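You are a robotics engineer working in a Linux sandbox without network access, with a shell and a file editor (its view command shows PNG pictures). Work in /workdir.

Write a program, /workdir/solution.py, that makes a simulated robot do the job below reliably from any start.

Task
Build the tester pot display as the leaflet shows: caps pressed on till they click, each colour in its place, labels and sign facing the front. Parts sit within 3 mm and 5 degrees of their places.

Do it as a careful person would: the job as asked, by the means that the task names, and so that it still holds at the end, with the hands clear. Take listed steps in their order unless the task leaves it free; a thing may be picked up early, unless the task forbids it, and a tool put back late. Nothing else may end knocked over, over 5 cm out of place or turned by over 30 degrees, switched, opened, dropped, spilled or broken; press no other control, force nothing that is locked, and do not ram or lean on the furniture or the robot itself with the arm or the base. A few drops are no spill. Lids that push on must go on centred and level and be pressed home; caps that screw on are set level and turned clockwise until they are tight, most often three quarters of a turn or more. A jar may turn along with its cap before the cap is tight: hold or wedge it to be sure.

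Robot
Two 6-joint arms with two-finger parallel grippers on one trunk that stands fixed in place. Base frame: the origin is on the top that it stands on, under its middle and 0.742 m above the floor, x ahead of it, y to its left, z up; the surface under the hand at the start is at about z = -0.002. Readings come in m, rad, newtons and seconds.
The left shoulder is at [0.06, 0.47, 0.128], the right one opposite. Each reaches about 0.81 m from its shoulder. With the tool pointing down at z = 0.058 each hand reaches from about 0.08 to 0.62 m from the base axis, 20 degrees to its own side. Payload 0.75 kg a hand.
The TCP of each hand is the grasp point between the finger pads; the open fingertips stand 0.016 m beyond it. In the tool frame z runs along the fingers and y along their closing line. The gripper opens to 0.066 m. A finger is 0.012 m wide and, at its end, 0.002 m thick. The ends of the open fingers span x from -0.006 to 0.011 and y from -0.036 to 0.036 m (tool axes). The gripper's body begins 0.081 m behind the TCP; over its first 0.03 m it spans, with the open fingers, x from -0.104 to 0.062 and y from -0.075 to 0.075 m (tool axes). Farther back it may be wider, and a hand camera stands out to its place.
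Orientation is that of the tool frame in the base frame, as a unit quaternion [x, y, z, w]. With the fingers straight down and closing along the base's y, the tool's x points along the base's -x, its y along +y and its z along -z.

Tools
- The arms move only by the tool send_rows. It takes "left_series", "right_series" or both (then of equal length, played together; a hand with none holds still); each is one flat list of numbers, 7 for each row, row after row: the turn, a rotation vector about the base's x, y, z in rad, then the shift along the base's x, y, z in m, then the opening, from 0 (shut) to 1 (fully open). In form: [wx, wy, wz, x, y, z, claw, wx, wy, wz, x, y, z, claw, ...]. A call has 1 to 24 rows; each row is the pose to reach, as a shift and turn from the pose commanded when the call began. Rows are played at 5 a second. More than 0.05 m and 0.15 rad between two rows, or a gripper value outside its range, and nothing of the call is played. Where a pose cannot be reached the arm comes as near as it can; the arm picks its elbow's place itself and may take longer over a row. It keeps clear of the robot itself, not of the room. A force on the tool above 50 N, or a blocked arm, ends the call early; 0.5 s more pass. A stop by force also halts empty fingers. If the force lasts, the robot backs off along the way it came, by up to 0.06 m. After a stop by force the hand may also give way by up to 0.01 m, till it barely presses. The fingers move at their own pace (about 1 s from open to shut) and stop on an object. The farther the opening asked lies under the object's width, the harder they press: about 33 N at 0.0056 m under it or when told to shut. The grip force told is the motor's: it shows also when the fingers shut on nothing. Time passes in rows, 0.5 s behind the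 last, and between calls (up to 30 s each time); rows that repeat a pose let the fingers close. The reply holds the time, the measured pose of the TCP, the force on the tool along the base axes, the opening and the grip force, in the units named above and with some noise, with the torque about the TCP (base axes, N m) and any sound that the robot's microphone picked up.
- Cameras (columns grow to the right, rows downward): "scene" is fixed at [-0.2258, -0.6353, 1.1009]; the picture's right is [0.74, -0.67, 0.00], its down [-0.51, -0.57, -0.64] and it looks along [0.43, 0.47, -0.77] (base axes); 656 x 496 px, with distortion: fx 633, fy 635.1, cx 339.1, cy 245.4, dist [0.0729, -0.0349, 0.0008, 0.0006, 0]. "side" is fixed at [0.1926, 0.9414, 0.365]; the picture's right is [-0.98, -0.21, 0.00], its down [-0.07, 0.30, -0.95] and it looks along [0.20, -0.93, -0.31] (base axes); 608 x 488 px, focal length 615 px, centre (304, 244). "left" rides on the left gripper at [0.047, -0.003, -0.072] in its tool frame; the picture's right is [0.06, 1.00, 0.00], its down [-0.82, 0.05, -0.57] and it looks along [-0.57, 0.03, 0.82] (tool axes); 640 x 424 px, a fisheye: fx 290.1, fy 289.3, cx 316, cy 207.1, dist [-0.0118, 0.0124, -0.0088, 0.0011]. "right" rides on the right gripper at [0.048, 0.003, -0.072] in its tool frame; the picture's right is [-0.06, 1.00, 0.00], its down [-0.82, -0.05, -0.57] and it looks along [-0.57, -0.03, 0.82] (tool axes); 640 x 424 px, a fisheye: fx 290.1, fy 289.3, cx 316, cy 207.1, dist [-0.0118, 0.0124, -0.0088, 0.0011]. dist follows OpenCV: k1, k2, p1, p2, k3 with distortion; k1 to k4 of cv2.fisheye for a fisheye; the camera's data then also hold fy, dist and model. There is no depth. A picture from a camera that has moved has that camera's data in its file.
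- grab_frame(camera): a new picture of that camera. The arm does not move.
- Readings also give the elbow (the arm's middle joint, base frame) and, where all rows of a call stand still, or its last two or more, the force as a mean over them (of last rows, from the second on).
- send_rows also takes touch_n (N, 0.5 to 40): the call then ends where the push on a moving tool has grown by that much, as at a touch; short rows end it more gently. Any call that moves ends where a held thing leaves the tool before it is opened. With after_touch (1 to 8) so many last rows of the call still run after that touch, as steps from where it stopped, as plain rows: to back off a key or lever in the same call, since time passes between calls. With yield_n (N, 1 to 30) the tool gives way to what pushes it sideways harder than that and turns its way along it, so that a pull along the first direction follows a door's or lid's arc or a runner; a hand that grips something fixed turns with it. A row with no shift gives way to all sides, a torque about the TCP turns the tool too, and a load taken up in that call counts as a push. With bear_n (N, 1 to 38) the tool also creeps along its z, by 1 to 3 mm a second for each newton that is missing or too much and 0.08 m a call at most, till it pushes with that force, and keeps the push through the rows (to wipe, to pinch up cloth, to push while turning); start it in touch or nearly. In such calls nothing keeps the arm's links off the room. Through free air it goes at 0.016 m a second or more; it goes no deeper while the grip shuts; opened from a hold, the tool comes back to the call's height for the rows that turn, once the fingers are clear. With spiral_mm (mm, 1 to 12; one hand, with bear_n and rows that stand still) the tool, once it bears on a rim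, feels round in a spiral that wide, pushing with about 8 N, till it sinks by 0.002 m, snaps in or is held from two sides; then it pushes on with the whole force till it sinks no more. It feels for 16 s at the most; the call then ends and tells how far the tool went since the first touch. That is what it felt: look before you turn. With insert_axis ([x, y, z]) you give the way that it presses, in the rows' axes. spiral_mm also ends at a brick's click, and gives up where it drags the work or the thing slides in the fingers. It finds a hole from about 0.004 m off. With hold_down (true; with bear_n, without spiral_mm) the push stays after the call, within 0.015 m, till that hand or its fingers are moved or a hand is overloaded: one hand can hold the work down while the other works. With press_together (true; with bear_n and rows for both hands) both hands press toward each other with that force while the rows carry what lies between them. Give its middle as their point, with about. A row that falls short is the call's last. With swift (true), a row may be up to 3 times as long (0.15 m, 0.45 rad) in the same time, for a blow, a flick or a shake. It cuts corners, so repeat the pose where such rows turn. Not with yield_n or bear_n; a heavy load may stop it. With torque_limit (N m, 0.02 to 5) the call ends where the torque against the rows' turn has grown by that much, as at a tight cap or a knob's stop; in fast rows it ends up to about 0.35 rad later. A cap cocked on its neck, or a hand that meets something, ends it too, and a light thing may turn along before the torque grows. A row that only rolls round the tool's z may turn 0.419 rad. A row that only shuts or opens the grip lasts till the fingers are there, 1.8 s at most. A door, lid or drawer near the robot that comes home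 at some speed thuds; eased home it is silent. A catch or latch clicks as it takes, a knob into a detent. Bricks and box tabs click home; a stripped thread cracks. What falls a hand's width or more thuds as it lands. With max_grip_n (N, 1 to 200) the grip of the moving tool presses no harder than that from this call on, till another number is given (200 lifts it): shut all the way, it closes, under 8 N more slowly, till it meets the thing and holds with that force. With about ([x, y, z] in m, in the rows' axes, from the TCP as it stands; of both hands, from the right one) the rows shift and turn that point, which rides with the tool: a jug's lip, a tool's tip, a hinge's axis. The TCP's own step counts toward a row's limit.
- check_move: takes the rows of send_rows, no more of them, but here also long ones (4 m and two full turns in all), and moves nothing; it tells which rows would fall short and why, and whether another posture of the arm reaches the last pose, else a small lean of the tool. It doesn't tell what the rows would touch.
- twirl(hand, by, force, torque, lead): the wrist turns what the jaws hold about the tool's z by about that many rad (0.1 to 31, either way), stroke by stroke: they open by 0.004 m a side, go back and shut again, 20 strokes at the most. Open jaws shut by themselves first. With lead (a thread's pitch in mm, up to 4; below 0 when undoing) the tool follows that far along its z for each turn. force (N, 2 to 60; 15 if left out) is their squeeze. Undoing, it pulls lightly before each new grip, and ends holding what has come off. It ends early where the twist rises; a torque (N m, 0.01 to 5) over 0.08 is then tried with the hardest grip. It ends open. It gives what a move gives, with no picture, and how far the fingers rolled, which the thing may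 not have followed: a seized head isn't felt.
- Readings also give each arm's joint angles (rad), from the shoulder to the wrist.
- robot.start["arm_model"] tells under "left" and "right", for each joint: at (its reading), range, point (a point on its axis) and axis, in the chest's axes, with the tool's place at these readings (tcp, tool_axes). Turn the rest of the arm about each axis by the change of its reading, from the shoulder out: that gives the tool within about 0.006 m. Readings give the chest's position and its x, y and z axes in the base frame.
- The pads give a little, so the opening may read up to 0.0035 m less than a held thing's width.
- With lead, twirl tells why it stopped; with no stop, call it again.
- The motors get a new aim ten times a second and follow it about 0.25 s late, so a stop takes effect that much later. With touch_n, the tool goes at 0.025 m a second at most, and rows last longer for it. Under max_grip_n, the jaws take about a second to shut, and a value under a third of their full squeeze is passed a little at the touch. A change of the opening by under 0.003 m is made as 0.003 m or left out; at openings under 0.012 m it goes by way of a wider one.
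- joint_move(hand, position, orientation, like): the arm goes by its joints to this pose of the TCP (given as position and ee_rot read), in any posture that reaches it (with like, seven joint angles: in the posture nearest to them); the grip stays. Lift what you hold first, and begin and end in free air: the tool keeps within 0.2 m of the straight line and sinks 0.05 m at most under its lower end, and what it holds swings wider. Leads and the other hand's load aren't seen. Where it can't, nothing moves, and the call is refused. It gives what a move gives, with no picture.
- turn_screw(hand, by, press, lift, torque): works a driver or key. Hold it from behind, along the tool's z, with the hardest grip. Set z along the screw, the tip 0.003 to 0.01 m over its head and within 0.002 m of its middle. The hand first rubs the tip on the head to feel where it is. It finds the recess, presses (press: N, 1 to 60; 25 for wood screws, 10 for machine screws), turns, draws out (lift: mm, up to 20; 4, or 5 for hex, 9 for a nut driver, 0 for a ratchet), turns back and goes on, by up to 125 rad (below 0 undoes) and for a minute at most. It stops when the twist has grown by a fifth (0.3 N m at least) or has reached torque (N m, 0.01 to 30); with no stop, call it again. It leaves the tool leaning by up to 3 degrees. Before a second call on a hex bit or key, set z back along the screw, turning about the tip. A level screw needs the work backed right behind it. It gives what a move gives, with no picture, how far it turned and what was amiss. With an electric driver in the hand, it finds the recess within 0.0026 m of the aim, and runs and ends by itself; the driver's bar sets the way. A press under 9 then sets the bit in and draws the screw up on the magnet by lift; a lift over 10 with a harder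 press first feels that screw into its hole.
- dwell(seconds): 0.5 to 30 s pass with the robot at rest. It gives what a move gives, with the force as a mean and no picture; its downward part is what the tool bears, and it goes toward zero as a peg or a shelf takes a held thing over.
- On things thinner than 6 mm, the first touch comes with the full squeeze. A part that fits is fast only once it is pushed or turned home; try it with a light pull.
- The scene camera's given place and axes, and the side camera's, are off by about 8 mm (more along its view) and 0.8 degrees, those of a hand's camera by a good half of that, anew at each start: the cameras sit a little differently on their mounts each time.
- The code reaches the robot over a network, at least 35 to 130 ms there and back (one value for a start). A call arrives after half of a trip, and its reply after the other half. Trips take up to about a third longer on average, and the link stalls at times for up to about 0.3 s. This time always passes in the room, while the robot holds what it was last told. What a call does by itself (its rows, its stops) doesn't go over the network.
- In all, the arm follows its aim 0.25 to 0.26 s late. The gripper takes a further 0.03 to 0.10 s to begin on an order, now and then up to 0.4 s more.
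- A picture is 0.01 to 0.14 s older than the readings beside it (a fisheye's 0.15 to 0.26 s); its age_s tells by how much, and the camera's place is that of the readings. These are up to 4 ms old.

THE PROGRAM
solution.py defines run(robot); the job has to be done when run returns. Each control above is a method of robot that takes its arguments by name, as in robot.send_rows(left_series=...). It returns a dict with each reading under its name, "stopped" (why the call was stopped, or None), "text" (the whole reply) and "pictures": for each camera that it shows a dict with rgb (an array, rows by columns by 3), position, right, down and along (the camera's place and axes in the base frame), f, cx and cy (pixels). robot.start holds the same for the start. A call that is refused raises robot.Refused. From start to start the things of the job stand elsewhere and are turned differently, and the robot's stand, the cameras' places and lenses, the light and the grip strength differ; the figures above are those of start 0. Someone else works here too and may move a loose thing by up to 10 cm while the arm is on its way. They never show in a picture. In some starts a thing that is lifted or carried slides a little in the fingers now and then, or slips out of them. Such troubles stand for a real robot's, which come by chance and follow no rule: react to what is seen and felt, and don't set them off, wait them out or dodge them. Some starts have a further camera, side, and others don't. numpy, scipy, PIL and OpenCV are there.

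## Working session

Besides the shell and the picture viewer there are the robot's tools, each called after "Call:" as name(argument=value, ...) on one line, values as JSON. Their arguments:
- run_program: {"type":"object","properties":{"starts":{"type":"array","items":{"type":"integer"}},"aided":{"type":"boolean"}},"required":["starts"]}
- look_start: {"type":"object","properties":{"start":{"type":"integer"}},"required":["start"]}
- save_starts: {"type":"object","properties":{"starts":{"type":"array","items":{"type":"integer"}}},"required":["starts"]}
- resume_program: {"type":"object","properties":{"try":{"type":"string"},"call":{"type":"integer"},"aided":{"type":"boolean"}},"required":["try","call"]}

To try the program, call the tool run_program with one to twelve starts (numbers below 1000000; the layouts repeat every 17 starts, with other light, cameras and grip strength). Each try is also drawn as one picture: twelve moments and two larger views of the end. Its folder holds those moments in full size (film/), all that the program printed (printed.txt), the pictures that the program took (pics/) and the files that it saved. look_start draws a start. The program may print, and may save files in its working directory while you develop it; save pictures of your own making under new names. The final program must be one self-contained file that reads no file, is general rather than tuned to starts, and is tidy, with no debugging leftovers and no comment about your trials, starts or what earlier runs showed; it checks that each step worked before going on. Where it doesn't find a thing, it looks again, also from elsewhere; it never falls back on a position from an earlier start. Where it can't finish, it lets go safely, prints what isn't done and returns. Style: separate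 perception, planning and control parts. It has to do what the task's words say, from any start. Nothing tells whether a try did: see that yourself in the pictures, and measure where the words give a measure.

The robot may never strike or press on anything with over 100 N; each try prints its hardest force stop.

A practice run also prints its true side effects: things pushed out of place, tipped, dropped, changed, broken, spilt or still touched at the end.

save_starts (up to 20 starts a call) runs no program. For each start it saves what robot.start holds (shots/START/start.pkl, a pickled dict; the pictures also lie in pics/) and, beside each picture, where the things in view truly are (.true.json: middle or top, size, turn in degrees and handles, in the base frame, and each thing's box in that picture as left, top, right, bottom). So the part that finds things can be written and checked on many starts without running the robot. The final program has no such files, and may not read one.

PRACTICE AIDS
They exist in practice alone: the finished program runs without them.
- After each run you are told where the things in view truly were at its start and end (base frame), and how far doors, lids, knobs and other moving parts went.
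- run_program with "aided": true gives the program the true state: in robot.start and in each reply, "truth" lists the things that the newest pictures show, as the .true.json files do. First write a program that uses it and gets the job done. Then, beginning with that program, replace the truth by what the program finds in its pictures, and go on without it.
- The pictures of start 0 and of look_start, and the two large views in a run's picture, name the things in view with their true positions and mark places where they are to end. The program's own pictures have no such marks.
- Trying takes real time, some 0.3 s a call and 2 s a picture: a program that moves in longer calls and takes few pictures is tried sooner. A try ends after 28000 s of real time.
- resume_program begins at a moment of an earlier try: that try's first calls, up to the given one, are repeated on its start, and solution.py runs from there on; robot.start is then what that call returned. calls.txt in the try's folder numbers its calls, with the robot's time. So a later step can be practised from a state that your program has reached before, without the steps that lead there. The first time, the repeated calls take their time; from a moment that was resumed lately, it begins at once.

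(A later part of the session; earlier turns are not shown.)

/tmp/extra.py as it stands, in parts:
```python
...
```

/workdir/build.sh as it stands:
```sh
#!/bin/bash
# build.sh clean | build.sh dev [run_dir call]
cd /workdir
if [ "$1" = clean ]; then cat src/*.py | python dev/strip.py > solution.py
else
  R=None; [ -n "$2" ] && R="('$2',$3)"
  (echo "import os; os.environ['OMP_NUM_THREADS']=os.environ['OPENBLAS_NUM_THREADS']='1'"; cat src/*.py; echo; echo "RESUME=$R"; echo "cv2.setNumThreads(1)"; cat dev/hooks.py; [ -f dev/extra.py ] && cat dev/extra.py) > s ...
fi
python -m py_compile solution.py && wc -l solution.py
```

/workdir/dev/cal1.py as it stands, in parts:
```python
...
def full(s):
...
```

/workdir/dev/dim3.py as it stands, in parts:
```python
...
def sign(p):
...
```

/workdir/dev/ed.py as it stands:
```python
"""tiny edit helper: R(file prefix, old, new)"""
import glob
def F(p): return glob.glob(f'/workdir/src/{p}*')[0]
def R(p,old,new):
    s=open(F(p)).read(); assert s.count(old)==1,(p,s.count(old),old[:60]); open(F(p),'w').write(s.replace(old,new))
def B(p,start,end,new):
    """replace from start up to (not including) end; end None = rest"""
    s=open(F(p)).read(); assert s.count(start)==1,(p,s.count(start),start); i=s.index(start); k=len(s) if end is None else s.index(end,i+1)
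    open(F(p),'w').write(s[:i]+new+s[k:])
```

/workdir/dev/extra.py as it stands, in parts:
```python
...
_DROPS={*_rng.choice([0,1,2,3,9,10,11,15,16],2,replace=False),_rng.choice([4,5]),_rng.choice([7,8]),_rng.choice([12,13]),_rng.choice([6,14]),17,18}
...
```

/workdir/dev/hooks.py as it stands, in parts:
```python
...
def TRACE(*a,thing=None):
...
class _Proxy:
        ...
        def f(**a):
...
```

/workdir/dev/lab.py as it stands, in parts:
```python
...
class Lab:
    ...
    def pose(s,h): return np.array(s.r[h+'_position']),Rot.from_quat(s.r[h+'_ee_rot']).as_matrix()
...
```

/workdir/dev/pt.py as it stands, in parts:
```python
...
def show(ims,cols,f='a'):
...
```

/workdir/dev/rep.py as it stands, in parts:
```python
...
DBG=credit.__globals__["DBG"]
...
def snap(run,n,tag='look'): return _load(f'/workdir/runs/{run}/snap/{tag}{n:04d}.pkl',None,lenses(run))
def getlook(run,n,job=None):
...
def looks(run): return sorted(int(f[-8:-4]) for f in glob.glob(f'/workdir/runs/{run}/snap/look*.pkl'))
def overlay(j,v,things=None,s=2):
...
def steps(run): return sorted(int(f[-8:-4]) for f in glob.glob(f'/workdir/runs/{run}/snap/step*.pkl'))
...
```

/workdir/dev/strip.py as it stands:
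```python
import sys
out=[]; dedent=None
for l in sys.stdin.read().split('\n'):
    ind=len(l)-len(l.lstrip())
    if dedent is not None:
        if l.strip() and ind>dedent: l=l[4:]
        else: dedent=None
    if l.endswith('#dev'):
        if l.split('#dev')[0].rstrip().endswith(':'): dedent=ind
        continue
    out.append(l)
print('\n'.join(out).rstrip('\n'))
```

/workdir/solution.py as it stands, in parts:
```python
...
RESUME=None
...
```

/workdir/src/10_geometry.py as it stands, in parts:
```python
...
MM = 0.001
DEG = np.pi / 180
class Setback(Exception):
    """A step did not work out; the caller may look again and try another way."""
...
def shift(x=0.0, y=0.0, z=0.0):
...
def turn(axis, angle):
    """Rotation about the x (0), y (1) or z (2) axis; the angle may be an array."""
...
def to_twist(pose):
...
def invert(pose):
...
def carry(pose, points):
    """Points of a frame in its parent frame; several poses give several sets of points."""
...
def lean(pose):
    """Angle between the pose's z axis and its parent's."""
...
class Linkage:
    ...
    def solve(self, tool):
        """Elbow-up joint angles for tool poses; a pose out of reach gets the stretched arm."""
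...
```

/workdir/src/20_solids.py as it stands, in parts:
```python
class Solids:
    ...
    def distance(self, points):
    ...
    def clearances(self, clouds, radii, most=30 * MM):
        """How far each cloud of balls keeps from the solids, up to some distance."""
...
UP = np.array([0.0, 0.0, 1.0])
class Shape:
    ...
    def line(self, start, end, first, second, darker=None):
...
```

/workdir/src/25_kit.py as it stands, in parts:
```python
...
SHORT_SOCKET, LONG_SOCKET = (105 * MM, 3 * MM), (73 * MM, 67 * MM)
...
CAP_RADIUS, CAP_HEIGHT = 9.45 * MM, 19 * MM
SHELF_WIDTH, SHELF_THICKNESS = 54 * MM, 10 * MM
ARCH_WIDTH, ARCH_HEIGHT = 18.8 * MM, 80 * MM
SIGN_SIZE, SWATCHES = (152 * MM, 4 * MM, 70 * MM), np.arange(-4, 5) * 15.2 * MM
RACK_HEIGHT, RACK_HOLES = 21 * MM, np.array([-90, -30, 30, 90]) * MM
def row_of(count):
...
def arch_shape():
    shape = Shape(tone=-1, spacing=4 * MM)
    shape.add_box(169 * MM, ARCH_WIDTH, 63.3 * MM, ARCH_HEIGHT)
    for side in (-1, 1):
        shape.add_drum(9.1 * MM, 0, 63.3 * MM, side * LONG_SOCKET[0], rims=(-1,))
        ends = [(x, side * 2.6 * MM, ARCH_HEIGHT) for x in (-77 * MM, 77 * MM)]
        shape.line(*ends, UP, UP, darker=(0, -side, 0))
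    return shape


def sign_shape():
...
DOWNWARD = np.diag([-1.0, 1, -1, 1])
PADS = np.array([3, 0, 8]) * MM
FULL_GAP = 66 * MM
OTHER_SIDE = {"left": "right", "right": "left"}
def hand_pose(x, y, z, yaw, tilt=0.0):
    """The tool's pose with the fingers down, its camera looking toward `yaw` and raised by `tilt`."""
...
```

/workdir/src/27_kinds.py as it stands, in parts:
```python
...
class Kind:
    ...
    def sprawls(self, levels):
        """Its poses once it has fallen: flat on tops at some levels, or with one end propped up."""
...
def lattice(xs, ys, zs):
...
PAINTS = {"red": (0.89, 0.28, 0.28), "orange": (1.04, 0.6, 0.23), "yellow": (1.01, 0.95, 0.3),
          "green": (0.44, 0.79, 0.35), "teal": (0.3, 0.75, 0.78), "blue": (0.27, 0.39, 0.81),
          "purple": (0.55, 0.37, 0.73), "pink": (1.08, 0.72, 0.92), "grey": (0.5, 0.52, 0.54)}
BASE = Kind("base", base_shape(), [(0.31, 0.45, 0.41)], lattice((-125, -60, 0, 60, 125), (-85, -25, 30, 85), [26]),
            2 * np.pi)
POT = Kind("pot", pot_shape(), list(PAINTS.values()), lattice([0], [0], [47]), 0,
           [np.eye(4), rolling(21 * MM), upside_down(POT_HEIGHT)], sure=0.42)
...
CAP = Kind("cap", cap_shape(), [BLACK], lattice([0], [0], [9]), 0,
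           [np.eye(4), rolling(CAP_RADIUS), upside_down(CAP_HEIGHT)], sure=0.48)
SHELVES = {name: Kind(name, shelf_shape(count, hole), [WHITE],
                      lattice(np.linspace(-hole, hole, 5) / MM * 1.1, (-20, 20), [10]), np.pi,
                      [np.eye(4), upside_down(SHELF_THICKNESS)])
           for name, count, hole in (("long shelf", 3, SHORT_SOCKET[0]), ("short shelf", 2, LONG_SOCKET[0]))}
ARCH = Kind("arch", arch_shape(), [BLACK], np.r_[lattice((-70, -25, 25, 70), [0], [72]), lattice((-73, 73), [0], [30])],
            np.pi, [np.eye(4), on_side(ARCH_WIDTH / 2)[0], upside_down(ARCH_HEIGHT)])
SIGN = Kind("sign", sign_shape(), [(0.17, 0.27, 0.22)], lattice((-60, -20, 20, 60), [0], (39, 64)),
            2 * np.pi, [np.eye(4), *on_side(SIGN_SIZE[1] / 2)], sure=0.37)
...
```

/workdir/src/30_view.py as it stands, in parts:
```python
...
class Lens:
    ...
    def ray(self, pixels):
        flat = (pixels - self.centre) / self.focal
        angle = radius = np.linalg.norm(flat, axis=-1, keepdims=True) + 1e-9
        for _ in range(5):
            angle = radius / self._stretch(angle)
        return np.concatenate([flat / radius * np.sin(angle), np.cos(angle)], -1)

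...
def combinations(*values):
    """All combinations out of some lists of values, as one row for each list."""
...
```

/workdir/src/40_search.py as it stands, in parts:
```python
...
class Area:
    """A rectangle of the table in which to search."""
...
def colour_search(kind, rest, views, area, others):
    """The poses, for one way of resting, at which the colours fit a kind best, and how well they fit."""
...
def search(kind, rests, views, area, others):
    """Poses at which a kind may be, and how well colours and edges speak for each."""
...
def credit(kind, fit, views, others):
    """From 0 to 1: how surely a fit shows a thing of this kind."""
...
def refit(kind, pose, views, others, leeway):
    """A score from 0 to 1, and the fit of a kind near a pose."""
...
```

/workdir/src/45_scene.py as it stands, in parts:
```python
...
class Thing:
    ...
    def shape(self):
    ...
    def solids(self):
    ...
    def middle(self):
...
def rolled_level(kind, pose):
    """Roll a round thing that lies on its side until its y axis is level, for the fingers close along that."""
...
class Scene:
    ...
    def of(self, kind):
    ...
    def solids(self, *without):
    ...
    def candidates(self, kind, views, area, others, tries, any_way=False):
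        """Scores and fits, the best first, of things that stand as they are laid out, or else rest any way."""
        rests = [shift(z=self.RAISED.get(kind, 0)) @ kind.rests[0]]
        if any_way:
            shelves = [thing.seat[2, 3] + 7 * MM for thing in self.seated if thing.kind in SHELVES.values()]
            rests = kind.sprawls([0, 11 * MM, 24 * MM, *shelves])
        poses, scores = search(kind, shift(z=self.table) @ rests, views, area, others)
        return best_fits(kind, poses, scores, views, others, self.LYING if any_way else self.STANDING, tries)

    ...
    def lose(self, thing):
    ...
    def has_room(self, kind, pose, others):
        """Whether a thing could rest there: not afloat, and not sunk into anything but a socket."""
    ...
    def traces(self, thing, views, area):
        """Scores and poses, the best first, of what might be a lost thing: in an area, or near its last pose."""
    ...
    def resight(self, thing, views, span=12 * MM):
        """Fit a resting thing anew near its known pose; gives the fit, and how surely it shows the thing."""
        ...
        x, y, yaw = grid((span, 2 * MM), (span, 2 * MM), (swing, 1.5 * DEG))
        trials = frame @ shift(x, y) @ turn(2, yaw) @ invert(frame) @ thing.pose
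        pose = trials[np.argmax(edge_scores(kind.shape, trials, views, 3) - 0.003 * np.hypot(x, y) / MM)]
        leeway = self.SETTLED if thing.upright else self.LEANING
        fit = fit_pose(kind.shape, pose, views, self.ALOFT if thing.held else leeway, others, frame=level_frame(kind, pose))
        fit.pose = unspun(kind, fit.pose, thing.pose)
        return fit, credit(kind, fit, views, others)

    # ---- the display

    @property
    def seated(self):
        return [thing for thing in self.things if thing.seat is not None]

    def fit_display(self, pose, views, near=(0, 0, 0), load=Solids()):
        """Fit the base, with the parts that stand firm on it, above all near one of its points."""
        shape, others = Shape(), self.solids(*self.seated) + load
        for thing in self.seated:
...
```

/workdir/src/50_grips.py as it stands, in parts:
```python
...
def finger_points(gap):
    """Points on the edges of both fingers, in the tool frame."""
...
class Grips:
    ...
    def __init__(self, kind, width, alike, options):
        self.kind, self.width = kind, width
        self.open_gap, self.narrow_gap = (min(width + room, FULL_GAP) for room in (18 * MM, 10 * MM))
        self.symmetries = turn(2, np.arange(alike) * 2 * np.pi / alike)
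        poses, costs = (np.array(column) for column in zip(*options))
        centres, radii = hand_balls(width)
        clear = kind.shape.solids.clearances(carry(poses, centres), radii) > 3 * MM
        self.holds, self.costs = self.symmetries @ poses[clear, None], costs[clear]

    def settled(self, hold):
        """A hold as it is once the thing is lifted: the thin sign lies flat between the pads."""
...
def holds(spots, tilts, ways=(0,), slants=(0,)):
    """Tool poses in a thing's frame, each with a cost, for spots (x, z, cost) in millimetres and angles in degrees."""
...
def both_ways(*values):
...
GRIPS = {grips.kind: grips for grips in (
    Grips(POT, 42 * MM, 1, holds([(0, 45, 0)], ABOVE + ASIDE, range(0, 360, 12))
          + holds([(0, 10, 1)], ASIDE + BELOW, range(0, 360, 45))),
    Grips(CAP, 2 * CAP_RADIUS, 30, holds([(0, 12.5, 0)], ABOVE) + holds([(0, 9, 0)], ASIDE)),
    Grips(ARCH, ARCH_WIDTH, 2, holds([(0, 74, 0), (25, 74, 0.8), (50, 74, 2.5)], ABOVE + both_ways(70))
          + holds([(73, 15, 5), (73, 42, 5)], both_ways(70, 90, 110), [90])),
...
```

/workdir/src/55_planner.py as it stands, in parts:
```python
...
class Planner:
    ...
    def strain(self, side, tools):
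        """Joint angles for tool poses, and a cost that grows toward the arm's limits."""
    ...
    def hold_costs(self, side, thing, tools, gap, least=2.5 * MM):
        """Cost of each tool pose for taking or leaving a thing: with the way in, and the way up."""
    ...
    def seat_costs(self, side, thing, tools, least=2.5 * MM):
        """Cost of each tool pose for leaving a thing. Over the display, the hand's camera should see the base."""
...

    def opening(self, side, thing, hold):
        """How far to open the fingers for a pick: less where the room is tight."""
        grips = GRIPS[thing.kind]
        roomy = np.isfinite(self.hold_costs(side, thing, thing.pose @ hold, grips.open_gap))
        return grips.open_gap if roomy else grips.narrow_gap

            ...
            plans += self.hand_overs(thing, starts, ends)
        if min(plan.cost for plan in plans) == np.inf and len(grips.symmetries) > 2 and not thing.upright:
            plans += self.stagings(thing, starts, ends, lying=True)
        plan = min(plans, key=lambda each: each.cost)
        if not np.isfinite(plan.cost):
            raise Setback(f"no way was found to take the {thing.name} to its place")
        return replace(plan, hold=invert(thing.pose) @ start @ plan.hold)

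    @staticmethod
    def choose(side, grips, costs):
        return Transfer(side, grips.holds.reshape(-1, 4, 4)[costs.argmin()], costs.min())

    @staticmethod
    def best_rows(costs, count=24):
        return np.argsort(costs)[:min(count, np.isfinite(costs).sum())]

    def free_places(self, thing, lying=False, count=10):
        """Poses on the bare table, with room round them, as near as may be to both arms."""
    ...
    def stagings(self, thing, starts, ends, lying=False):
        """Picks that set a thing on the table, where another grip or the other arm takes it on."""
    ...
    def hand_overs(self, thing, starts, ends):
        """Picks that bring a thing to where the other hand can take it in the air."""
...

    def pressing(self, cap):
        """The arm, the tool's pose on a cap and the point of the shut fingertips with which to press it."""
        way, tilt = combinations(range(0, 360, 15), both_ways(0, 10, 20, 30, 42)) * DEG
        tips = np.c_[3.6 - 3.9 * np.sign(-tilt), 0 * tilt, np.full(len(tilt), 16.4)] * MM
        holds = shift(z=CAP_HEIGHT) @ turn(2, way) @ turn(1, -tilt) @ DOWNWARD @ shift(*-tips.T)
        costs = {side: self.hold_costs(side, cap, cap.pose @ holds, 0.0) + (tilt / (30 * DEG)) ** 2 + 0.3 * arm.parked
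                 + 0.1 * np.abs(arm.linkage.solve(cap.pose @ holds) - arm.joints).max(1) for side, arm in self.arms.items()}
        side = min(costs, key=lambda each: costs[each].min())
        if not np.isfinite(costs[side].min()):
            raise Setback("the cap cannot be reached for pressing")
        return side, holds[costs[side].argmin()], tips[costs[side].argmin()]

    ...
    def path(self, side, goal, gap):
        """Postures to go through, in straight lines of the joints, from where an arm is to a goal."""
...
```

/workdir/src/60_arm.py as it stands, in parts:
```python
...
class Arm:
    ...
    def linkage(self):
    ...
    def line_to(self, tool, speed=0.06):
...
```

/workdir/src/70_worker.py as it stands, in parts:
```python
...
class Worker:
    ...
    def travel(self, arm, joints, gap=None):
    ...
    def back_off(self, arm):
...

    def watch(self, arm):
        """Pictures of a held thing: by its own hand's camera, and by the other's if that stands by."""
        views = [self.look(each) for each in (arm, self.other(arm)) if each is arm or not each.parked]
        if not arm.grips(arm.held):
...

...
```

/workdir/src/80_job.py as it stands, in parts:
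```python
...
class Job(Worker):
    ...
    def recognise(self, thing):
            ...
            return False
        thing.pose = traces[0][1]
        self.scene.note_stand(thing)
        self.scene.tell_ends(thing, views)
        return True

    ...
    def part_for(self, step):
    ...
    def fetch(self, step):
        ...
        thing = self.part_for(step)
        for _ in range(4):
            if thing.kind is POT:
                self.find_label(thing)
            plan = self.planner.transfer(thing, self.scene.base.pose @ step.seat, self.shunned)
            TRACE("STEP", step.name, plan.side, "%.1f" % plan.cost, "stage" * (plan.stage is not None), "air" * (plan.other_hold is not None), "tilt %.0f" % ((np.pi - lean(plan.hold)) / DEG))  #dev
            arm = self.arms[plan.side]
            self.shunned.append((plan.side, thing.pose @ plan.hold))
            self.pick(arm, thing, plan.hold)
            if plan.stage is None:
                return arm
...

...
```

View /workdir/view/a.png

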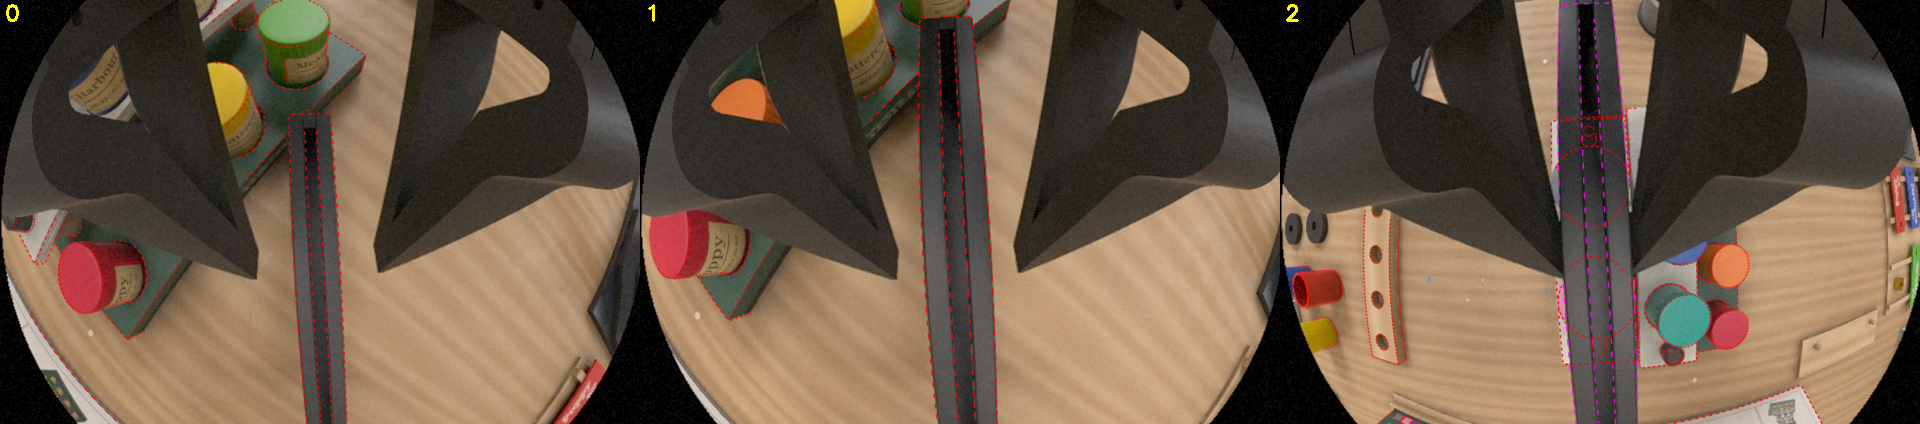

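```bash
cd /workdir/dev && cat > e_.py <<'EOF'
from ed import *
R('25','''        shape.line(*ends, UP, UP, darker=(0, -side, 0))
''','''        shape.line(*ends, UP, UP, darker=(0, -side, 0))
        ends = [(side * 77 * MM, y, ARCH_HEIGHT) for y in (-2.6 * MM, 2.6 * MM)]
        shape.line(*ends, UP, UP, darker=(-side, 0, 0))
''')
R('50','''        self.open_gap, self.narrow_gap = (min(width + room, FULL_GAP) for room in (18 * MM, 10 * MM))
''','''        self.open_gap, self.narrow_gap, self.tight_gap = (min(width + room * MM, FULL_GAP) for room in (18, 10, 4))
''')
B('55','    def opening(self','    @staticmethod\n    def choose','''    def pick_costs(self, side, thing, tools):
        """For the open, narrow and tight gap: the cost of each tool pose for picking a thing up."""
        grips = GRIPS[thing.kind]
        return {gap: self.hold_costs(side, thing, tools, gap, least) + extra for gap, least, extra in
                ((grips.open_gap, 2.5 * MM, 0), (grips.narrow_gap, 2.5 * MM, 2), (grips.tight_gap, 0, 12))}

    def opening(self, side, thing, hold):
        """How far to open the fingers for a pick: less where the room is tight."""
        costs = self.pick_costs(side, thing, thing.pose @ hold)
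        return next((gap for gap in costs if np.isfinite(costs[gap])), min(costs))

    def transfer(self, thing, goal, shunned=()):
        """The best next pick for a thing, if there is any; `shunned` lists (side, tool pose) of picks that failed."""
        grips, starts, ends = GRIPS[thing.kind], {}, {}
        start = shift(z=0 if thing.upright else 2 * MM) @ thing.pose
        for side in self.arms:
            starts[side] = np.min([*self.pick_costs(side, thing, start @ grips.holds).values()], 0)
            starts[side] += grips.costs[:, None]
            for tool in (tool for failed_side, tool in shunned if failed_side == side):
                starts[side] += 3.0 * (np.abs(thing.pose @ grips.holds - tool).max((-1, -2)) < 0.3)
            ends[side] = self.seat_costs(side, thing, goal @ grips.settled(grips.holds)).min(1)
        blind = np.inf if thing.kind is POT and not thing.faced else 0
        plans = [self.choose(side, grips, starts[side] + ends[side][:, None] + blind) for side in self.arms]
        ends = {side: costs + grips.costs for side, costs in ends.items()}
        if min(plan.cost for plan in plans) > 4 and thing.kind not in (SIGN, ARCH):
            plans += self.stagings(thing, starts, ends)
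        if min(plan.cost for plan in plans) > {SIGN: 4, ARCH: 4, CAP: np.inf}.get(thing.kind, 9):
            plans += self.hand_overs(thing, starts, ends)
        if min(plan.cost for plan in plans) == np.inf and len(grips.symmetries) > 2 and not thing.upright:
            plans += self.stagings(thing, starts, ends, lying=True)
        plan = min(plans, key=lambda each: each.cost)
        return replace(plan, hold=invert(thing.pose) @ start @ plan.hold) if np.isfinite(plan.cost) else None

''')
R('55','''    def pressing(self, cap):''','''    def shoves(self, thing):
        """Level moves that take a hemmed-in thing into the open, each with its fingertip's start and its gain in room."""
        skin, obstacles = carry(thing.pose, thing.kind.skin), self.scene.solids(thing) + self.scene.clutter
        room, offsets = obstacles.distance(skin), skin - thing.middle
        for way, length in itertools.product(turn(2, np.arange(0, 360, 15) * DEG)[:, :3, 0], (30 * MM, 60 * MM)):
            rooms = np.array([obstacles.distance(skin + run * way) for run in np.linspace(0, length, 7)])
            gain = rooms[-1].clip(0, 0.08).mean() - room.clip(0, 0.08).mean()
            if gain < 5 * MM or rooms.min() < np.clip(room.min(), -4 * MM, 3 * MM) - MM:
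                continue
            if thing.kind in SHELVES.values() and thing.upright:
                recess = min(row_of(SHELF_SIZES[thing.name][0]), key=abs)
                tip = carry(thing.pose, [recess, 0, SHELF_THICKNESS - 4.5 * MM]) + 8 * MM * way
            else:
                in_line = np.abs(offsets @ np.cross(UP, way)) < 12 * MM
                tip = thing.middle + ((offsets[in_line] @ way).min() - 0.3 * np.ptp(skin[:, 2]) - 10 * MM) * way
                tip[2] = skin[:, 2].min() + 4 * MM
            yield tip, (length + 8 * MM) * way, gain

    def shoving(self, thing):
        """The arm, and the first and last pose of its shut fingers, for pushing a thing to where it can be picked."""
        yaw, tilt = combinations(range(0, 360, 30), both_ways(0, 15, 30)) * DEG
        hands, options = hand_pose(0, 0, 0, yaw, tilt) @ shift(*-FINGERTIP), []
        for (tip, move, gain), side in itertools.product(self.shoves(thing), self.arms):
            tools = shift(*(tip + np.outer([0, 0.5, 1], move)).T)[:, None] @ hands
            costs = self.hold_costs(side, thing, tools, 0.0).max(0) - gain / (5 * MM)
            if thing.kind not in SHELVES.values():
                costs[thing.solids.clearances(carry(tools[0], finger_points(0)), 0.0) < MM] = np.inf
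            options.append((costs.min(), side, *tools[::2, costs.argmin()]))
        cost, *plan = min(options, key=lambda option: option[0], default=[np.inf])
        if np.isinf(cost) or thing.kind is SIGN:
            raise Setback(f"no way was found to take the {thing.name} to its place")
        return plan

    def pressing(self, cap):''')
R('55','''        tips = np.c_[3.6 - 3.9 * np.sign(-tilt), 0 * tilt, np.full(len(tilt), 16.4)] * MM
''','''        tips = FINGERTIP + np.outer(np.sign(tilt), [3.9 * MM, 0, 0])
''')
R('25','''PADS = np.array([3, 0, 8]) * MM
''','''PADS, FINGERTIP = np.array([3, 0, 8]) * MM, np.array([3.6, 0, 16.4]) * MM
''')
R('25','''SHELF_WIDTH, SHELF_THICKNESS = 54 * MM, 10 * MM
''','''SHELF_WIDTH, SHELF_THICKNESS = 54 * MM, 10 * MM
SHELF_SIZES = {"long shelf": (3, SHORT_SOCKET[0]), "short shelf": (2, LONG_SOCKET[0])}
''')
R('27','''for name, count, hole in (("long shelf", 3, SHORT_SOCKET[0]), ("short shelf", 2, LONG_SOCKET[0]))}''','''for name, (count, hole) in SHELF_SIZES.items()}''')
R('70','''    def watch(self, arm):''','''    def shove(self, thing):
        """Push a thing into the open with the shut fingertips; it then has to be looked for."""
        side, start, end = self.planner.shoving(thing)
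        TRACE("SHOVE", thing.name, side, start[:3, 3] / MM, end[:3, 3] / MM)  #dev
        arm = self.arms[side]
        self.travel(arm, arm.linkage.solve(start @ shift(z=-Planner.BACK_OFF)), 0.0)
        arm.line_to(start, 0.04)
        arm.line_to(end, 0.025)
        self.back_off(arm)
        thing.pose = end @ invert(start) @ thing.pose
        self.scene.lose(thing)

    def watch(self, arm):''')
R('80','''        for _ in range(4):
            if thing.kind is POT:''','''        for _ in range(5):
            if thing.kind is POT:''')
R('80','''self.shunned)
            TRACE("STEP"''','''self.shunned)
            if plan is None:
                self.shove(thing)
                thing = self.part_for(step)
                continue
            TRACE("STEP"''')
R('80','''        thing.pose = traces[0][1]
''','''        thing.pose = traces[0][1]
        self.scene.resight_neighbours(thing, views)
''')
R('45','''    # ---- the display
''','''    def resight_neighbours(self, thing, views):
        """A thing that fell may have shoved the loose parts beside it."""
        for other in self.things:
            near = other.solids.distance(carry(thing.pose, thing.kind.skin)).min() < 15 * MM
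            if near and other is not thing and other.seat is None and other.kind in self.STOCK:
                fit, score = self.resight(other, views, 20 * MM)
                TRACE("  neighbour", other.name, "%.2f" % score, to_twist(invert(other.pose) @ fit.pose) / UNITS)  #dev
                other.pose = fit.pose if score > other.kind.sure else other.pose

    # ---- the display
''')
R('45','''            shelves = [thing.seat[2, 3] + 7 * MM for thing in self.seated if thing.kind in SHELVES.values()]
            rests = kind.sprawls([0, 11 * MM, 24 * MM, *shelves])''','''            bearers = [BASE, *SHELVES.values()] + [POT] * (kind.period > 0)
            tops = {round(thing.seat[2, 3] + thing.kind.height, 3) for thing in self.seated if thing.kind in bearers}
            rests = kind.sprawls([0, 11 * MM, *(top - 2 * MM for top in tops)])''')
EOF
python e_.py; cat > t14.py <<'EOF'
from rep import *
import time
for s in 34,35,36,39:
    run=f'037_start{s}'; j=snap(run,steps(run)[-1],'step'); P=j.planner
    st=next(s for s in j.steps if s not in j.placed); t=j.part_for(st)
    V=[getlook(run,n)[2] for n in looks(run)[-3:]]; credit.__globals__['TRACE']=lambda *a:print(*map(fmt,a)); j.scene.resight_neighbours(t,V)
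    p=P.transfer(t,j.scene.base.pose@st.seat); print(s,t.name,p and (p.side,p.cost,(np.pi-lean(p.hold))/DEG,p.stage is not None,p.other_hold is not None,P.opening(p.side,t,p.hold)))
    t0=time.time()
    try: side,a,b=P.shoving(t); print('  shove',side,t.middle/MM,a[:3,3]/MM,b[:3,3]/MM,180-lean(a)/DEG,time.time()-t0)
    except Setback as e: print(e)
run='037_start37'
for n in 1423,1427:
    j,a,v=getlook(run,n); t=j.scene.of(ARCH)[0]; f,s=j.scene.resight(t,[v],4*MM); print(f.support,to_twist(invert(t.pose)@f.pose)/UNITS)
run='037_start38'; 
n0=[int(l.split()[0]) for l in open(f'../runs/{run}/trace.txt') if 'traces long shelf' in l][0]; L=[n for n in looks(run) if n<=n0][-3:]; V=[getlook(run,n)[2] for n in L]; j=snap(run,n0); t=j.scene.lost[0]; j.scene.traces(t,V,Area(*t.middle[:2],.2)); print(L)
EOF
python t14.py
```

```text
34 short post ('right', np.float64(14.6908212706883), np.float64(70.0), True, True, 0.024)
  shove right [ 202.47 -364.74    8.16] [ 246.75 -393.56   14.52] [ 198.66 -345.48   14.52] 30.0 0.29312562942504883
35 short post ('right', np.float64(14.0229004367242), np.float64(69.99999999999999), True, False, 0.024)
no way was found to take the short post to its place
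  neighbour long shelf 0.68 [1.0 13.0 0.1 0.1 -0.1 -5.9]
36 green None
no way was found to take the green to its place
39 long shelf None
  shove right [ 393.48 -127.23   -5.25] [ 389.61 -131.84   11.65] [ 372.01 -197.53   11.65] 0.0 1.1257011890411377
0.6881367076799192 [-0.   -0.23  0.67  0.04  0.06  0.12]
0.6141211788421935 [ 0.44  0.21  0.1   0.05 -0.08 -0.07]
  traces long shelf 0.71 [324.8 -108.4 78.4] 180 0.70 [324.8 -108.4 68.3] 0 0.53 [326.4 -131.1 78.4] 180
[649, 653, 659]
```

```bash
cd /workdir/dev && cat > t14.py <<'EOF'
from rep import *
import time
for s in 36,:
    run=f'037_start{s}'; j=snap(run,steps(run)[-1],'step'); P=j.planner
    st=next(s for s in j.steps if s not in j.placed); t=j.part_for(st); g=GRIPS[t.kind]
    V=[getlook(run,n)[2] for n in looks(run)[-3:]]; j.scene.resight_neighbours(t,V); print(t.pose)
    T=(shift(z=.002)@t.pose@g.holds)[:,0]
    for side in j.arms:
      for gap,c in P.pick_costs(side,t,T).items():
        for i in np.flatnonzero(np.isfinite(c)): print(side,gap,'%.1f'%c[i],'holdtilt %.0f'%(180-lean(g.holds[i,0])/DEG),'tool tilt %.0f'%(180-lean(T[i])/DEG),'roll %.0f'%(np.arcsin(T[i][2,1])/DEG),carry(g.holds[i,0],PADS)/MM)
      ok=np.abs(T[:,2,1])<.05; ok&=T[:,2,2]<-.5; q,c=P.strain(side,T[ok]); print(c, 180-lean(g.holds[ok,0])/DEG); print(q if side=='right' else '')
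EOF
python t14.py
```

```text
[[ 0.01 -0.23  0.97  0.43]
 [-0.   -0.97 -0.23 -0.22]
 [ 1.    0.   -0.01  0.02]
 [ 0.    0.    0.    1.  ]]
[inf inf inf inf inf inf inf inf inf inf inf inf inf inf inf inf inf inf inf inf] [ 55.  42.  42.  55. 110.  90.  70.  70.  90. 110. 125. 145. 110.  90.  70.  70.  90. 110. 125. 145.]

right 0.052000000000000005 3.2 holdtilt 70 tool tilt 21 roll 0 [ 0.  0. 45.]
right 0.046 13.2 holdtilt 110 tool tilt 19 roll 0 [ 0.  0. 45.]
right 0.046 13.9 holdtilt 110 tool tilt 22 roll -12 [ 0.  0. 45.]
right 0.046 13.0 holdtilt 90 tool tilt 1 roll 0 [ 0.  0. 45.]
right 0.046 13.9 holdtilt 90 tool tilt 12 roll -12 [ 0.  0. 45.]
right 0.046 13.3 holdtilt 90 tool tilt 12 roll 12 [ 0.  0. 45.]
right 0.046 13.1 holdtilt 70 tool tilt 21 roll 0 [ 0.  0. 45.]
right 0.046 14.0 holdtilt 70 tool tilt 24 roll -12 [ 0.  0. 45.]
right 0.046 14.9 holdtilt 70 tool tilt 31 roll -24 [ 0.  0. 45.]
right 0.046 14.7 holdtilt 70 tool tilt 24 roll 12 [ 0.  0. 45.]
right 0.046 13.6 holdtilt 90 tool tilt 12 roll -12 [ 0.  0. 45.]
right 0.046 13.0 holdtilt 90 tool tilt 1 roll -0 [ 0.  0. 45.]
right 0.046 13.9 holdtilt 90 tool tilt 12 roll 12 [ 0.  0. 45.]
right 0.046 13.2 holdtilt 110 tool tilt 19 roll -0 [ 0.  0. 45.]
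right 0.046 13.9 holdtilt 110 tool tilt 22 roll 12 [ 0.  0. 45.]
right 0.046 14.1 holdtilt 125 tool tilt 34 roll 0 [ 0.  0. 45.]
right 0.046 14.2 holdtilt 125 tool tilt 36 roll -12 [ 0.  0. 45.]
right 0.046 13.5 holdtilt 110 tool tilt 19 roll 0 [ 0.  0. 10.]
right 0.046 13.1 holdtilt 90 tool tilt 1 roll 0 [ 0.  0. 10.]
right 0.046 13.3 holdtilt 70 tool tilt 21 roll 0 [ 0.  0. 10.]
right 0.046 13.1 holdtilt 90 tool tilt 1 roll -0 [ 0.  0. 10.]
right 0.046 13.5 holdtilt 110 tool tilt 19 roll -0 [ 0.  0. 10.]
[0.31  inf  inf 0.44 0.03 0.   0.01 0.01 0.   0.03 0.14 0.44 0.03 0.   0.01 0.01 0.   0.03 0.15 0.42] [ 55.  42.  42.  55. 110.  90.  70.  70.  90. 110. 125. 145. 110.  90.  70.  70.  90. 110. 125. 145.]
[[ 0.38  0.95  0.83  0.36  1.87 -2.51]
 [ 0.35  1.21  0.41  0.54  2.2  -2.39]
 [ 0.34  1.29  0.26  0.56  2.26  0.79]
 [ 0.38  0.97  0.79  0.36  1.89  0.63]
 [ 0.64  0.42  1.71 -0.36  0.82 -2.05]
 [ 0.53  0.54  1.45  0.01  1.15 -2.38]
 [ 0.43  0.74  1.13  0.22  1.55 -2.51]
 [ 0.43  0.76  1.1   0.22  1.56  0.63]
 [ 0.52  0.56  1.43  0.01  1.16  0.75]
 [ 0.63  0.43  1.69 -0.35  0.83  1.08]
 [ 0.73  0.39  1.86 -0.82  0.69 -1.58]
 [ 0.84  0.44  1.99 -1.46  0.8   2.23]
 [ 0.71  0.36  1.81 -0.38  0.8  -1.96]
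 [ 0.58  0.47  1.58  0.01  1.1  -2.33]
 [ 0.48  0.65  1.31  0.24  1.46 -2.49]
 [ 0.47  0.66  1.28  0.23  1.47  0.65]
 [ 0.57  0.48  1.56  0.01  1.11  0.8 ]
 [ 0.69  0.37  1.79 -0.38  0.81  1.17]
 [ 0.81  0.34  1.94 -0.85  0.71 -1.48]
 [ 0.92  0.41  2.06 -1.43  0.85  2.28]]
```

```bash
cd /workdir/dev && cat > e_.py <<'EOF'
from ed import *
R('55','''np.inf and len(grips.symmetries) > 2 and not thing.upright:
            plans += self.stagings(thing, starts, ends, lying=True)''','''np.inf and thing.kind.period == 0 and not thing.upright:
            ends = {side: np.where(grips.righting, np.minimum(costs, 6), np.inf) for side, costs in ends.items()}
            plans += self.stagings(thing, starts, ends, lying=True)''')
R('55','''::len(grips.symmetries) // 2 if lying else 1]''','''::(len(grips.symmetries) + 1) // 2 if lying else 1]''')
R('50','''    def settled(self, hold):''','''    @property
    def righting(self):
        """Which rows can take a round thing that lies on its side, and stand it up."""
        lying = self.kind.rests[1] @ self.holds
        from_above = (np.abs(lying[..., 2, 1]) < 0.05) & (lying[..., 2, 2] < -0.6) & (self.holds[..., 2, 2] < -0.5)
        return from_above.any(1)

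    def settled(self, hold):''')
EOF
python e_.py; cat > t14.py <<'EOF'
from rep import *
import time
for s in 34,35,36:
    run=f'037_start{s}'; j=snap(run,steps(run)[-1],'step'); P=j.planner
    st=next(s for s in j.steps if s not in j.placed); t=j.part_for(st); g=GRIPS[t.kind]
    V=[getlook(run,n)[2] for n in looks(run)[-3:]]; j.scene.resight_neighbours(t,V)
    for i in range(4):
        t0=time.time(); p=P.transfer(t,j.scene.base.pose@st.seat); print(s,t.name,p and (p.side,'%.1f %.0f'%(p.cost,(np.pi-lean(p.hold))/DEG),p.stage is not None and fmt(p.stage[:3,2:].T),p.other_hold is not None,P.opening(p.side,t,p.hold)),time.time()-t0)
        if not p or p.stage is None or p.other_hold is not None: break
        t.pose=rolled_level(t.kind,p.stage); t.faced=t.upright and t.kind is POT
EOF
python t14.py
```

```text
34 short post ('right', '14.7 70', '[-0.4 0.6 0.7 0.3 0.0 0.2]', True, 0.024) 2.3137965202331543
35 short post ('right', '14.0 70', '[0.0 0.0 1.0 0.1 -0.2 -0.0]', False, 0.024) 1.7933719158172607
35 short post ('right', '0.0 0', False, False, 0.038000000000000006) 0.6915707588195801
36 green None 0.7685308456420898
```

```bash
cd /workdir/dev && cat > t15.py <<'EOF'
from rep import *
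run='037_start36'; j=snap(run,steps(run)[-1],'step'); P=j.planner
st=next(s for s in j.steps if s not in j.placed); t=j.part_for(st); g=GRIPS[t.kind]
print(len(j.scene.bare_spots),len(P.free_places(t)),len(P.free_places(t,True,30)),g.righting.sum(), len(j.scene.clutter.poses))
for r in sorted(glob.glob('/workdir/runs/03[5-7]*')):
    run=os.path.basename(r); j=snap(run,steps(run)[0],'step'); P=j.planner
    print(run,len(j.scene.bare_spots),len(j.scene.clutter.poses),[len(np.unique(P.free_places(j.scene.of(k)[0],False,30)[:,:2,3],axis=0)) for k in(POT,SHELVES['long shelf'])])
EOF
python t15.py
```

```text
1001 150 336 4 34
035_start11 1066 45 [30, 30]
035_start12 953 41 [30, 24]
035_start13 850 33 [30, 19]
035_start14 958 28 [30, 30]
035_start15 936 41 [30, 24]
035_start16 898 39 [30, 20]
035_start4 983 39 [30, 30]
035_start8 883 42 [30, 27]
036_start17 1046 41 [30, 28]
036_start18 928 36 [30, 16]
036_start19 983 39 [30, 30]
036_start20 940 44 [30, 28]
036_start21 904 33 [30, 30]
036_start22 951 39 [30, 27]
036_start23 992 28 [30, 26]
036_start24 991 38 [30, 12]
036_start26 1035 40 [30, 26]
036_start28 1060 44 [30, 30]
036_start30 923 39 [30, 16]
036_start32 952 42 [30, 19]
037_start34 1054 36 [30, 30]
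037_start35 878 46 [30, 13]
037_start36 1001 34 [30, 30]
037_start37 1004 43 [30, 30]
037_start38 979 43 [30, 30]
037_start39 953 33 [30, 22]
```

```bash
cd /workdir/dev && cat > e_.py <<'EOF'
from ed import *
R('27','shift(z=radius) @ turn(1, np.pi / 2)','shift(z=radius) @ turn(1, -np.pi / 2)')
EOF
python e_.py; python t14.py; for s in 34 35 36 38 39; do grep "snapshot" ../runs/037_start$s/trace.txt | tail -8 | tr '\n' ' '; echo; done
```

```text
34 short post ('right', '14.7 70', '[-0.4 0.6 0.7 0.3 0.0 0.2]', True, 0.024) 2.355861186981201
35 short post ('right', '14.0 70', '[0.0 0.0 1.0 0.1 -0.2 -0.0]', False, 0.024) 2.049537181854248
35 short post ('right', '0.0 0', False, False, 0.038000000000000006) 0.5660269260406494
36 green ('right', '9.8 70', '[-0.3 -1.0 0.0 0.4 0.1 0.0]', False, 0.052000000000000005) 1.0242929458618164
36 green ('left', '3.6 55', '[0.0 0.0 1.0 0.1 0.0 -0.0]', False, 0.060000000000000005) 0.7974944114685059
36 green ('right', '0.0 0', False, False, 0.060000000000000005) 0.2690458297729492
529 780s snapshot cpu 41 547 804s snapshot cpu 42 575 855s snapshot cpu 51 577 858s snapshot cpu 52 579 861s snapshot cpu 53 581 864s snapshot cpu 55 583 866s snapshot cpu 56 585 869s snapshot cpu 57 
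470 709s snapshot cpu 39 488 734s snapshot cpu 40 517 796s snapshot cpu 49 519 798s snapshot cpu 50 521 801s snapshot cpu 51 523 804s snapshot cpu 52 525 806s snapshot cpu 53 527 809s snapshot cpu 55 
387 583s snapshot cpu 36 437 653s snapshot cpu 37 468 705s snapshot cpu 40 470 707s snapshot cpu 40 472 709s snapshot cpu 40 474 711s snapshot cpu 41 476 713s snapshot cpu 41 478 715s snapshot cpu 41 
438 675s snapshot cpu 38 459 709s snapshot cpu 39 475 729s snapshot cpu 39 590 923s snapshot cpu 64 628 972s snapshot cpu 65 645 997s snapshot cpu 65 803 1337s snapshot cpu 137 971 1697s snapshot cpu 211 
599 923s snapshot cpu 51 617 951s snapshot cpu 52 647 1006s snapshot cpu 58 649 1008s snapshot cpu 58 651 1010s snapshot cpu 59 653 1012s snapshot cpu 59 655 1014s snapshot cpu 59 657 1016s snapshot cpu 60 
```

```bash
cd /workdir && sed -i 's/,17,18}/,17}/' dev/extra_drop.py && cat >> dev/extra_drop.py <<'EOF'
_restore=RESTORE
def RESTORE(job):
    job=_restore(job)
    if RESUME: _DROPS.difference_update(range(len(job.placed)+1))
    return job
EOF
cp dev/extra_drop.py dev/extra.py; ./build.sh dev 037_start39 617
```

```text
2910 solution.py
```

Call:
resume_program(try="037_start39", call=617, aided=true)

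```text
start 39: the program ran to its end; ended at 2058 s after 652 calls; force stops 0; side effects: none; picture: runs/038_start39/film.png
truly, at the start (base frame, m): display base middle [0.331, -0.003, 0.004], turned 3.0 degrees; short post middle [0.2, -0.255, 0.029], turned 80.0 degrees; short post middle [0.356, -0.144, 0.029], turned 47.0 degrees; long post middle [0.338, -0.432, 0.062], turned -94.0 degrees; long post middle [0.397, -0.436, 0.062], turned -94.0 degrees; long shelf middle [0.386, -0.222, -0.004], turned -2.0 degrees; short shelf middle [0.284, -0.342, -0.004], turned 4.0 degrees; sign arch middle [0.456, 0.285, 0.039], turned -86.0 degrees; header sign middle [0.602, -0.353, 0.031], turned -59.0 degrees; red tester pot middle [0.295, 0.279, 0.017], turned -60.0 degrees; orange tester pot middle [0.371, 0.371, 0.017], turned -112.0 degrees; yellow tester pot middle [0.133, 0.081, 0.017], turned 131.0 degrees; green tester pot middle [0.305, 0.359, 0.017], turned -83.0 degrees; teal tester pot middle [0.147, 0.321, 0.017], turned -21.0 degrees; blue tester pot middle [0.381, 0.184, 0.017], turned -120.0 degrees; purple tester pot middle [0.233, 0.222, 0.017], turned -78.0 degrees
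truly, at the end (base frame, m): display base middle [0.331, -0.003, 0.004], turned 3.0 degrees; short post middle [0.436, 0.006, 0.039], turned -102.0 degrees; short post middle [0.226, -0.006, 0.039], turned 50.0 degrees; long post middle [0.338, -0.432, 0.062], turned -94.0 degrees; long post middle [0.397, -0.436, 0.062], turned -94.0 degrees; long shelf middle [0.331, -0.001, 0.062], turned 3.0 degrees; short shelf middle [0.284, -0.342, -0.004], turned 4.0 degrees; sign arch middle [0.456, 0.285, 0.039], turned -86.0 degrees; header sign middle [0.602, -0.353, 0.031], turned -59.0 degrees; red tester pot middle [0.238, -0.068, 0.037], turned 3.0 degrees; orange tester pot middle [0.302, -0.066, 0.037], turned 2.0 degrees; yellow tester pot middle [0.367, -0.061, 0.037], turned 4.0 degrees; green tester pot middle [0.43, -0.057, 0.037], turned 3.0 degrees; teal tester pot middle [0.257, 0.118, 0.011], turned -6.0 degrees; blue tester pot middle [0.381, 0.184, 0.017], turned -120.0 degrees; purple tester pot middle [0.233, 0.222, 0.017], turned -78.0 degrees
Setback: the right arm was stopped: TEST DROP cap row 8 of 24.
Setback: the left arm was stopped: TEST DROP teal row 9 of 13.
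Setback: the teal was not found.
Setback: the teal was not found.
Not done: teal, blue, purple, long post, long post, short shelf, pink, grey, arch, sign.
cpu 85
```

```bash
cd /workdir/dev; cat > tr.sh <<'EOF'
#!/bin/bash
# tr.sh RUN [from] [to]: the trace without the routine lines
grep -v "    >\|snapshot\|lower\|display\|  held\|support\|misfit\|label\|bear\|  gap" /workdir/runs/$1/trace.txt | awk -v a=${2:-0} -v b=${3:-99999} '$1>=a&&$1<=b' | cut -c1-${W:-150}
EOF
chmod +x tr.sh; ./tr.sh 038_start39 | head -50
```

```text
631 974s   traces long shelf 0.67 [393.4 -127.0 -10.4] 0 0.67 [393.4 -127.0 -10.4] 0 0.64 [393.3 -127.2 -0.2] 180
645 1002s   traces long shelf 0.67 [393.5 -127.1 -0.3] 180 0.67 [393.5 -127.1 -0.3] 180 0.67 [393.5 -127.1 -0.3] 180
645 1002s   ends long shelf 0.69 0.66
645 1002s SHOVE long shelf right [389.7 -131.7 11.6] [372.1 -197.4 11.6]
665 1040s   traces long shelf 0.69 [383.0 -183.3 -0.1] 180 0.69 [383.0 -183.3 -0.1] 180 0.69 [383.0 -183.3 -0.1] 180
677 1062s   traces long shelf 0.66 [383.0 -183.4 -0.2] 180 0.66 [383.0 -183.4 -0.2] 180 0.66 [383.0 -183.4 -0.2] 180
677 1062s   ends long shelf 0.68 0.65
677 1062s STEP long shelf right 0.4   tilt 0
681 1070s   track long shelf score 0.68 (0.92 0.65 0.40) moved [0.1 0.2 -0.2 0.0 0.1 0.0]
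685 1074s   track long shelf score 0.57 (0.89 0.65 0.30) moved [-0.0 0.1 -0.0 -0.0 0.1 0.0]
706 1096s   height [0.4 0.2]
712 1103s STEP cap right 1.1   tilt 0
716 1109s   track cap score 0.59 (0.72 0.48 0.74) moved [0.1 0.5 -0.2 0.1 0.1 -0.0]
720 1113s   track cap score 0.56 (0.71 0.44 0.74) moved [-0.1 -0.1 -0.1 0.1 0.1 -0.0]
740 1135s   height [1.3]
758 1154s STEP cap right 1.6   tilt 20
763 1164s   track cap score 0.61 (0.70 0.60 0.45) moved [0.4 0.3 -0.1 0.0 0.0 -0.0]
767 1168s   track cap score 0.61 (0.68 0.55 0.56) moved [-0.4 -0.1 0.2 0.0 -0.0 0.0]
772 1177s   dropped at [440.1 -323.2 130.3]
772 1177s SETBACK the right arm was stopped: TEST DROP cap row 8 of 24
788 1201s   traces cap 0.59 [437.5 -352.1 -10.1] 0 0.59 [437.6 -352.1 -10.1] 0 0.50 [437.5 -352.1 6.1] 179
801 1224s   traces cap 0.64 [437.6 -352.1 -10.6] 0 0.64 [437.6 -352.1 -10.6] 0 0.64 [437.6 -352.1 -10.6] 0
801 1224s STEP cap right 1.7   tilt 20
806 1234s   track cap score 0.64 (0.67 0.60 0.66) moved [0.0 0.0 -0.0 0.0 0.0 -0.0]
810 1238s   track cap score 0.63 (0.69 0.58 0.70) moved [0.1 0.0 0.1 0.0 0.0 -0.0]
832 1264s   height [1.2]
852 1285s STEP teal left 0.1   tilt 0
859 1300s   track teal score 0.78 (0.87 0.69 0.70) moved [-0.1 0.1 0.0 0.1 0.1 -0.0]
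863 1304s   track teal score 0.72 (0.84 0.67 0.46) moved [-0.1 -0.2 0.2 0.0 0.0 -0.0]
868 1312s   dropped at [262.0 38.7 151.6]
868 1312s SETBACK the left arm was stopped: TEST DROP teal row 9 of 13
884 1336s   traces teal 0.20 [257.9 103.9 -10.5] 0 0.18 [241.5 139.2 21.3] 90 0.15 [259.2 105.6 45.3] 176
897 1356s   traces teal 0.11 [260.7 124.0 -9.1] 1 0.07 [258.4 102.4 -10.6] 2 0.07 [290.3 107.2 22.7] 93
911 1381s   traces teal 0.18 [256.1 105.3 -12.0] 0 0.16 [257.3 103.3 -0.2] 3
925 1408s   traces teal 0.17 [255.5 107.7 -12.0] 1
939 1433s   traces teal
952 1455s   traces teal 0.10 [69.4 -345.4 39.3] 90 0.09 [15.2 -319.0 28.7] 90 0.08 [49.3 -387.3 36.0] 87
966 1481s   traces teal
982 1511s   traces teal 0.11 [619.5 -364.1 26.9] 100 0.11 [655.5 -404.1 14.5] 74 0.10 [643.9 -400.7 25.2] 85
998 1545s   traces teal 0.22 [260.2 512.6 23.1] 90 0.19 [207.3 508.6 23.0] 89 0.19 [215.7 518.7 16.0] 90
1010 1567s   traces teal 0.11 [261.1 496.7 10.1] 87 0.08 [299.0 534.6 14.0] 94
1025 1597s   traces teal
1037 1616s   traces teal 0.15 [640.0 -393.4 24.4] 91 0.15 [599.9 -357.9 33.1] 89 0.13 [612.8 -345.6 22.6] 90
1037 1616s   traces teal 0.19 [238.2 519.7 12.6] 93 0.19 [257.0 512.8 23.7] 90 0.18 [223.4 521.9 11.2] 90
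1052 1652s   traces teal 0.20 [268.7 525.0 19.1] 86 0.19 [254.3 519.5 12.5] 89 0.19 [215.1 521.7 22.7] 96
1065 1674s   traces teal 0.19 [236.1 521.4 6.8] 90 0.17 [183.0 516.8 6.8] 90 0.16 [241.2 519.1 8.5] 87
1079 1697s   traces teal 0.21 [223.2 517.6 12.5] 85 0.18 [253.2 514.4 11.7] 91 0.17 [200.6 508.7 10.9] 88
1079 1697s SETBACK the teal was not found
1094 1722s   traces teal 0.18 [254.4 106.6 -10.7] 0 0.15 [235.0 137.2 18.7] 83
1108 1748s   traces teal 0.16 [255.9 104.3 -11.7] 0 0.13 [295.8 111.2 12.3] 96 0.09 [241.6 98.9 7.1] 91
```

```bash
cd /workdir/dev && cat > t14.py <<'EOF'
from rep import *
run='038_start39'; L=[n for n in looks(run) if 868<n<=897]; print(L); ims=[]
for n in L: j,a,v=getlook(run,n); ims.append(overlay(j,v,[],1)[::-1,::-1].copy())
show(ims,3)
for LL in L[:3],L[3:]:
    V=[getlook(run,n)[2] for n in LL]; j=snap(run,L[0]); t=j.scene.lost[0]; S=j.scene
    kind=replace(POT,colours=[PAINTS['teal']],probes=lattice([0],[0],(6,47))); others=S.solids(t); area=Area(.257,.11,.04)
    P,h=colour_search(kind,shift(z=S.table)@POT.rests[1],V,area,others); m=carry(P,POT.middle[None])[:,0]; d=np.linalg.norm(m[:,:2]-[.257,.118],axis=1); print(len(P),h[:3],m[:3]/MM,'near',(d<.006).sum(),h[d<.006][:3])
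    P,s=search(kind,[shift(z=S.table)@POT.rests[1]],V,area,others); o=np.argsort(-s)[:4]; print(s[o],carry(P[o],POT.middle[None])[:,0]/MM,P[o][:,:3,2])
    for p in P[o[:2]]: sc,f=refit(kind,p,V,others,S.LYING); print(sc,fmt(DBG[-1]),carry(f.pose,POT.middle)/MM,S.has_room(kind,f.pose,others))
EOF
python t14.py
```

```text
[875, 880, 884, 888, 893, 897]
2000 [0.49 0.49 0.49] [[245.05 126.5   10.53]
 [244.95 125.5   10.53]
 [241.05 126.5   10.53]] near 146 [0.45 0.4  0.38]
[0.17 0.17 0.16 0.15] [[257.05 122.5   10.53]
 [261.05 122.5   10.53]
 [252.95 122.5   10.53]
 [256.95 122.5   10.53]] [[-0.09 -1.    0.  ]
 [-0.09 -1.    0.  ]
 [ 0.09 -1.    0.  ]
 [ 0.09 -1.    0.  ]]
0.5056109850081415 (0.60 0.44 0.49) [258.64 124.08   8.27] False
0.49132663359591033 (0.66 0.47 0.40) [259.12 121.4    9.17] False
2000 [0.59 0.59 0.51] [[241.05 122.5   10.53]
 [240.95 121.5   10.53]
 [244.95 122.5   10.53]] near 145 [0.36 0.31 0.28]
[0.17 0.14 0.13 0.12] [[256.95 117.5   10.53]
 [257.05 118.5   10.53]
 [257.05 122.5   10.53]
 [260.86 117.52  10.53]] [[ 0.09  1.    0.  ]
 [-0.09 -1.    0.  ]
 [-0.09 -1.    0.  ]
 [ 0.27  0.96  0.  ]]
0.5606788954441211 (0.72 0.55 0.40) [258.14 117.41  10.76] False
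0.5572006878449434 (0.69 0.54 0.43) [258.34 119.87  10.63] False
```

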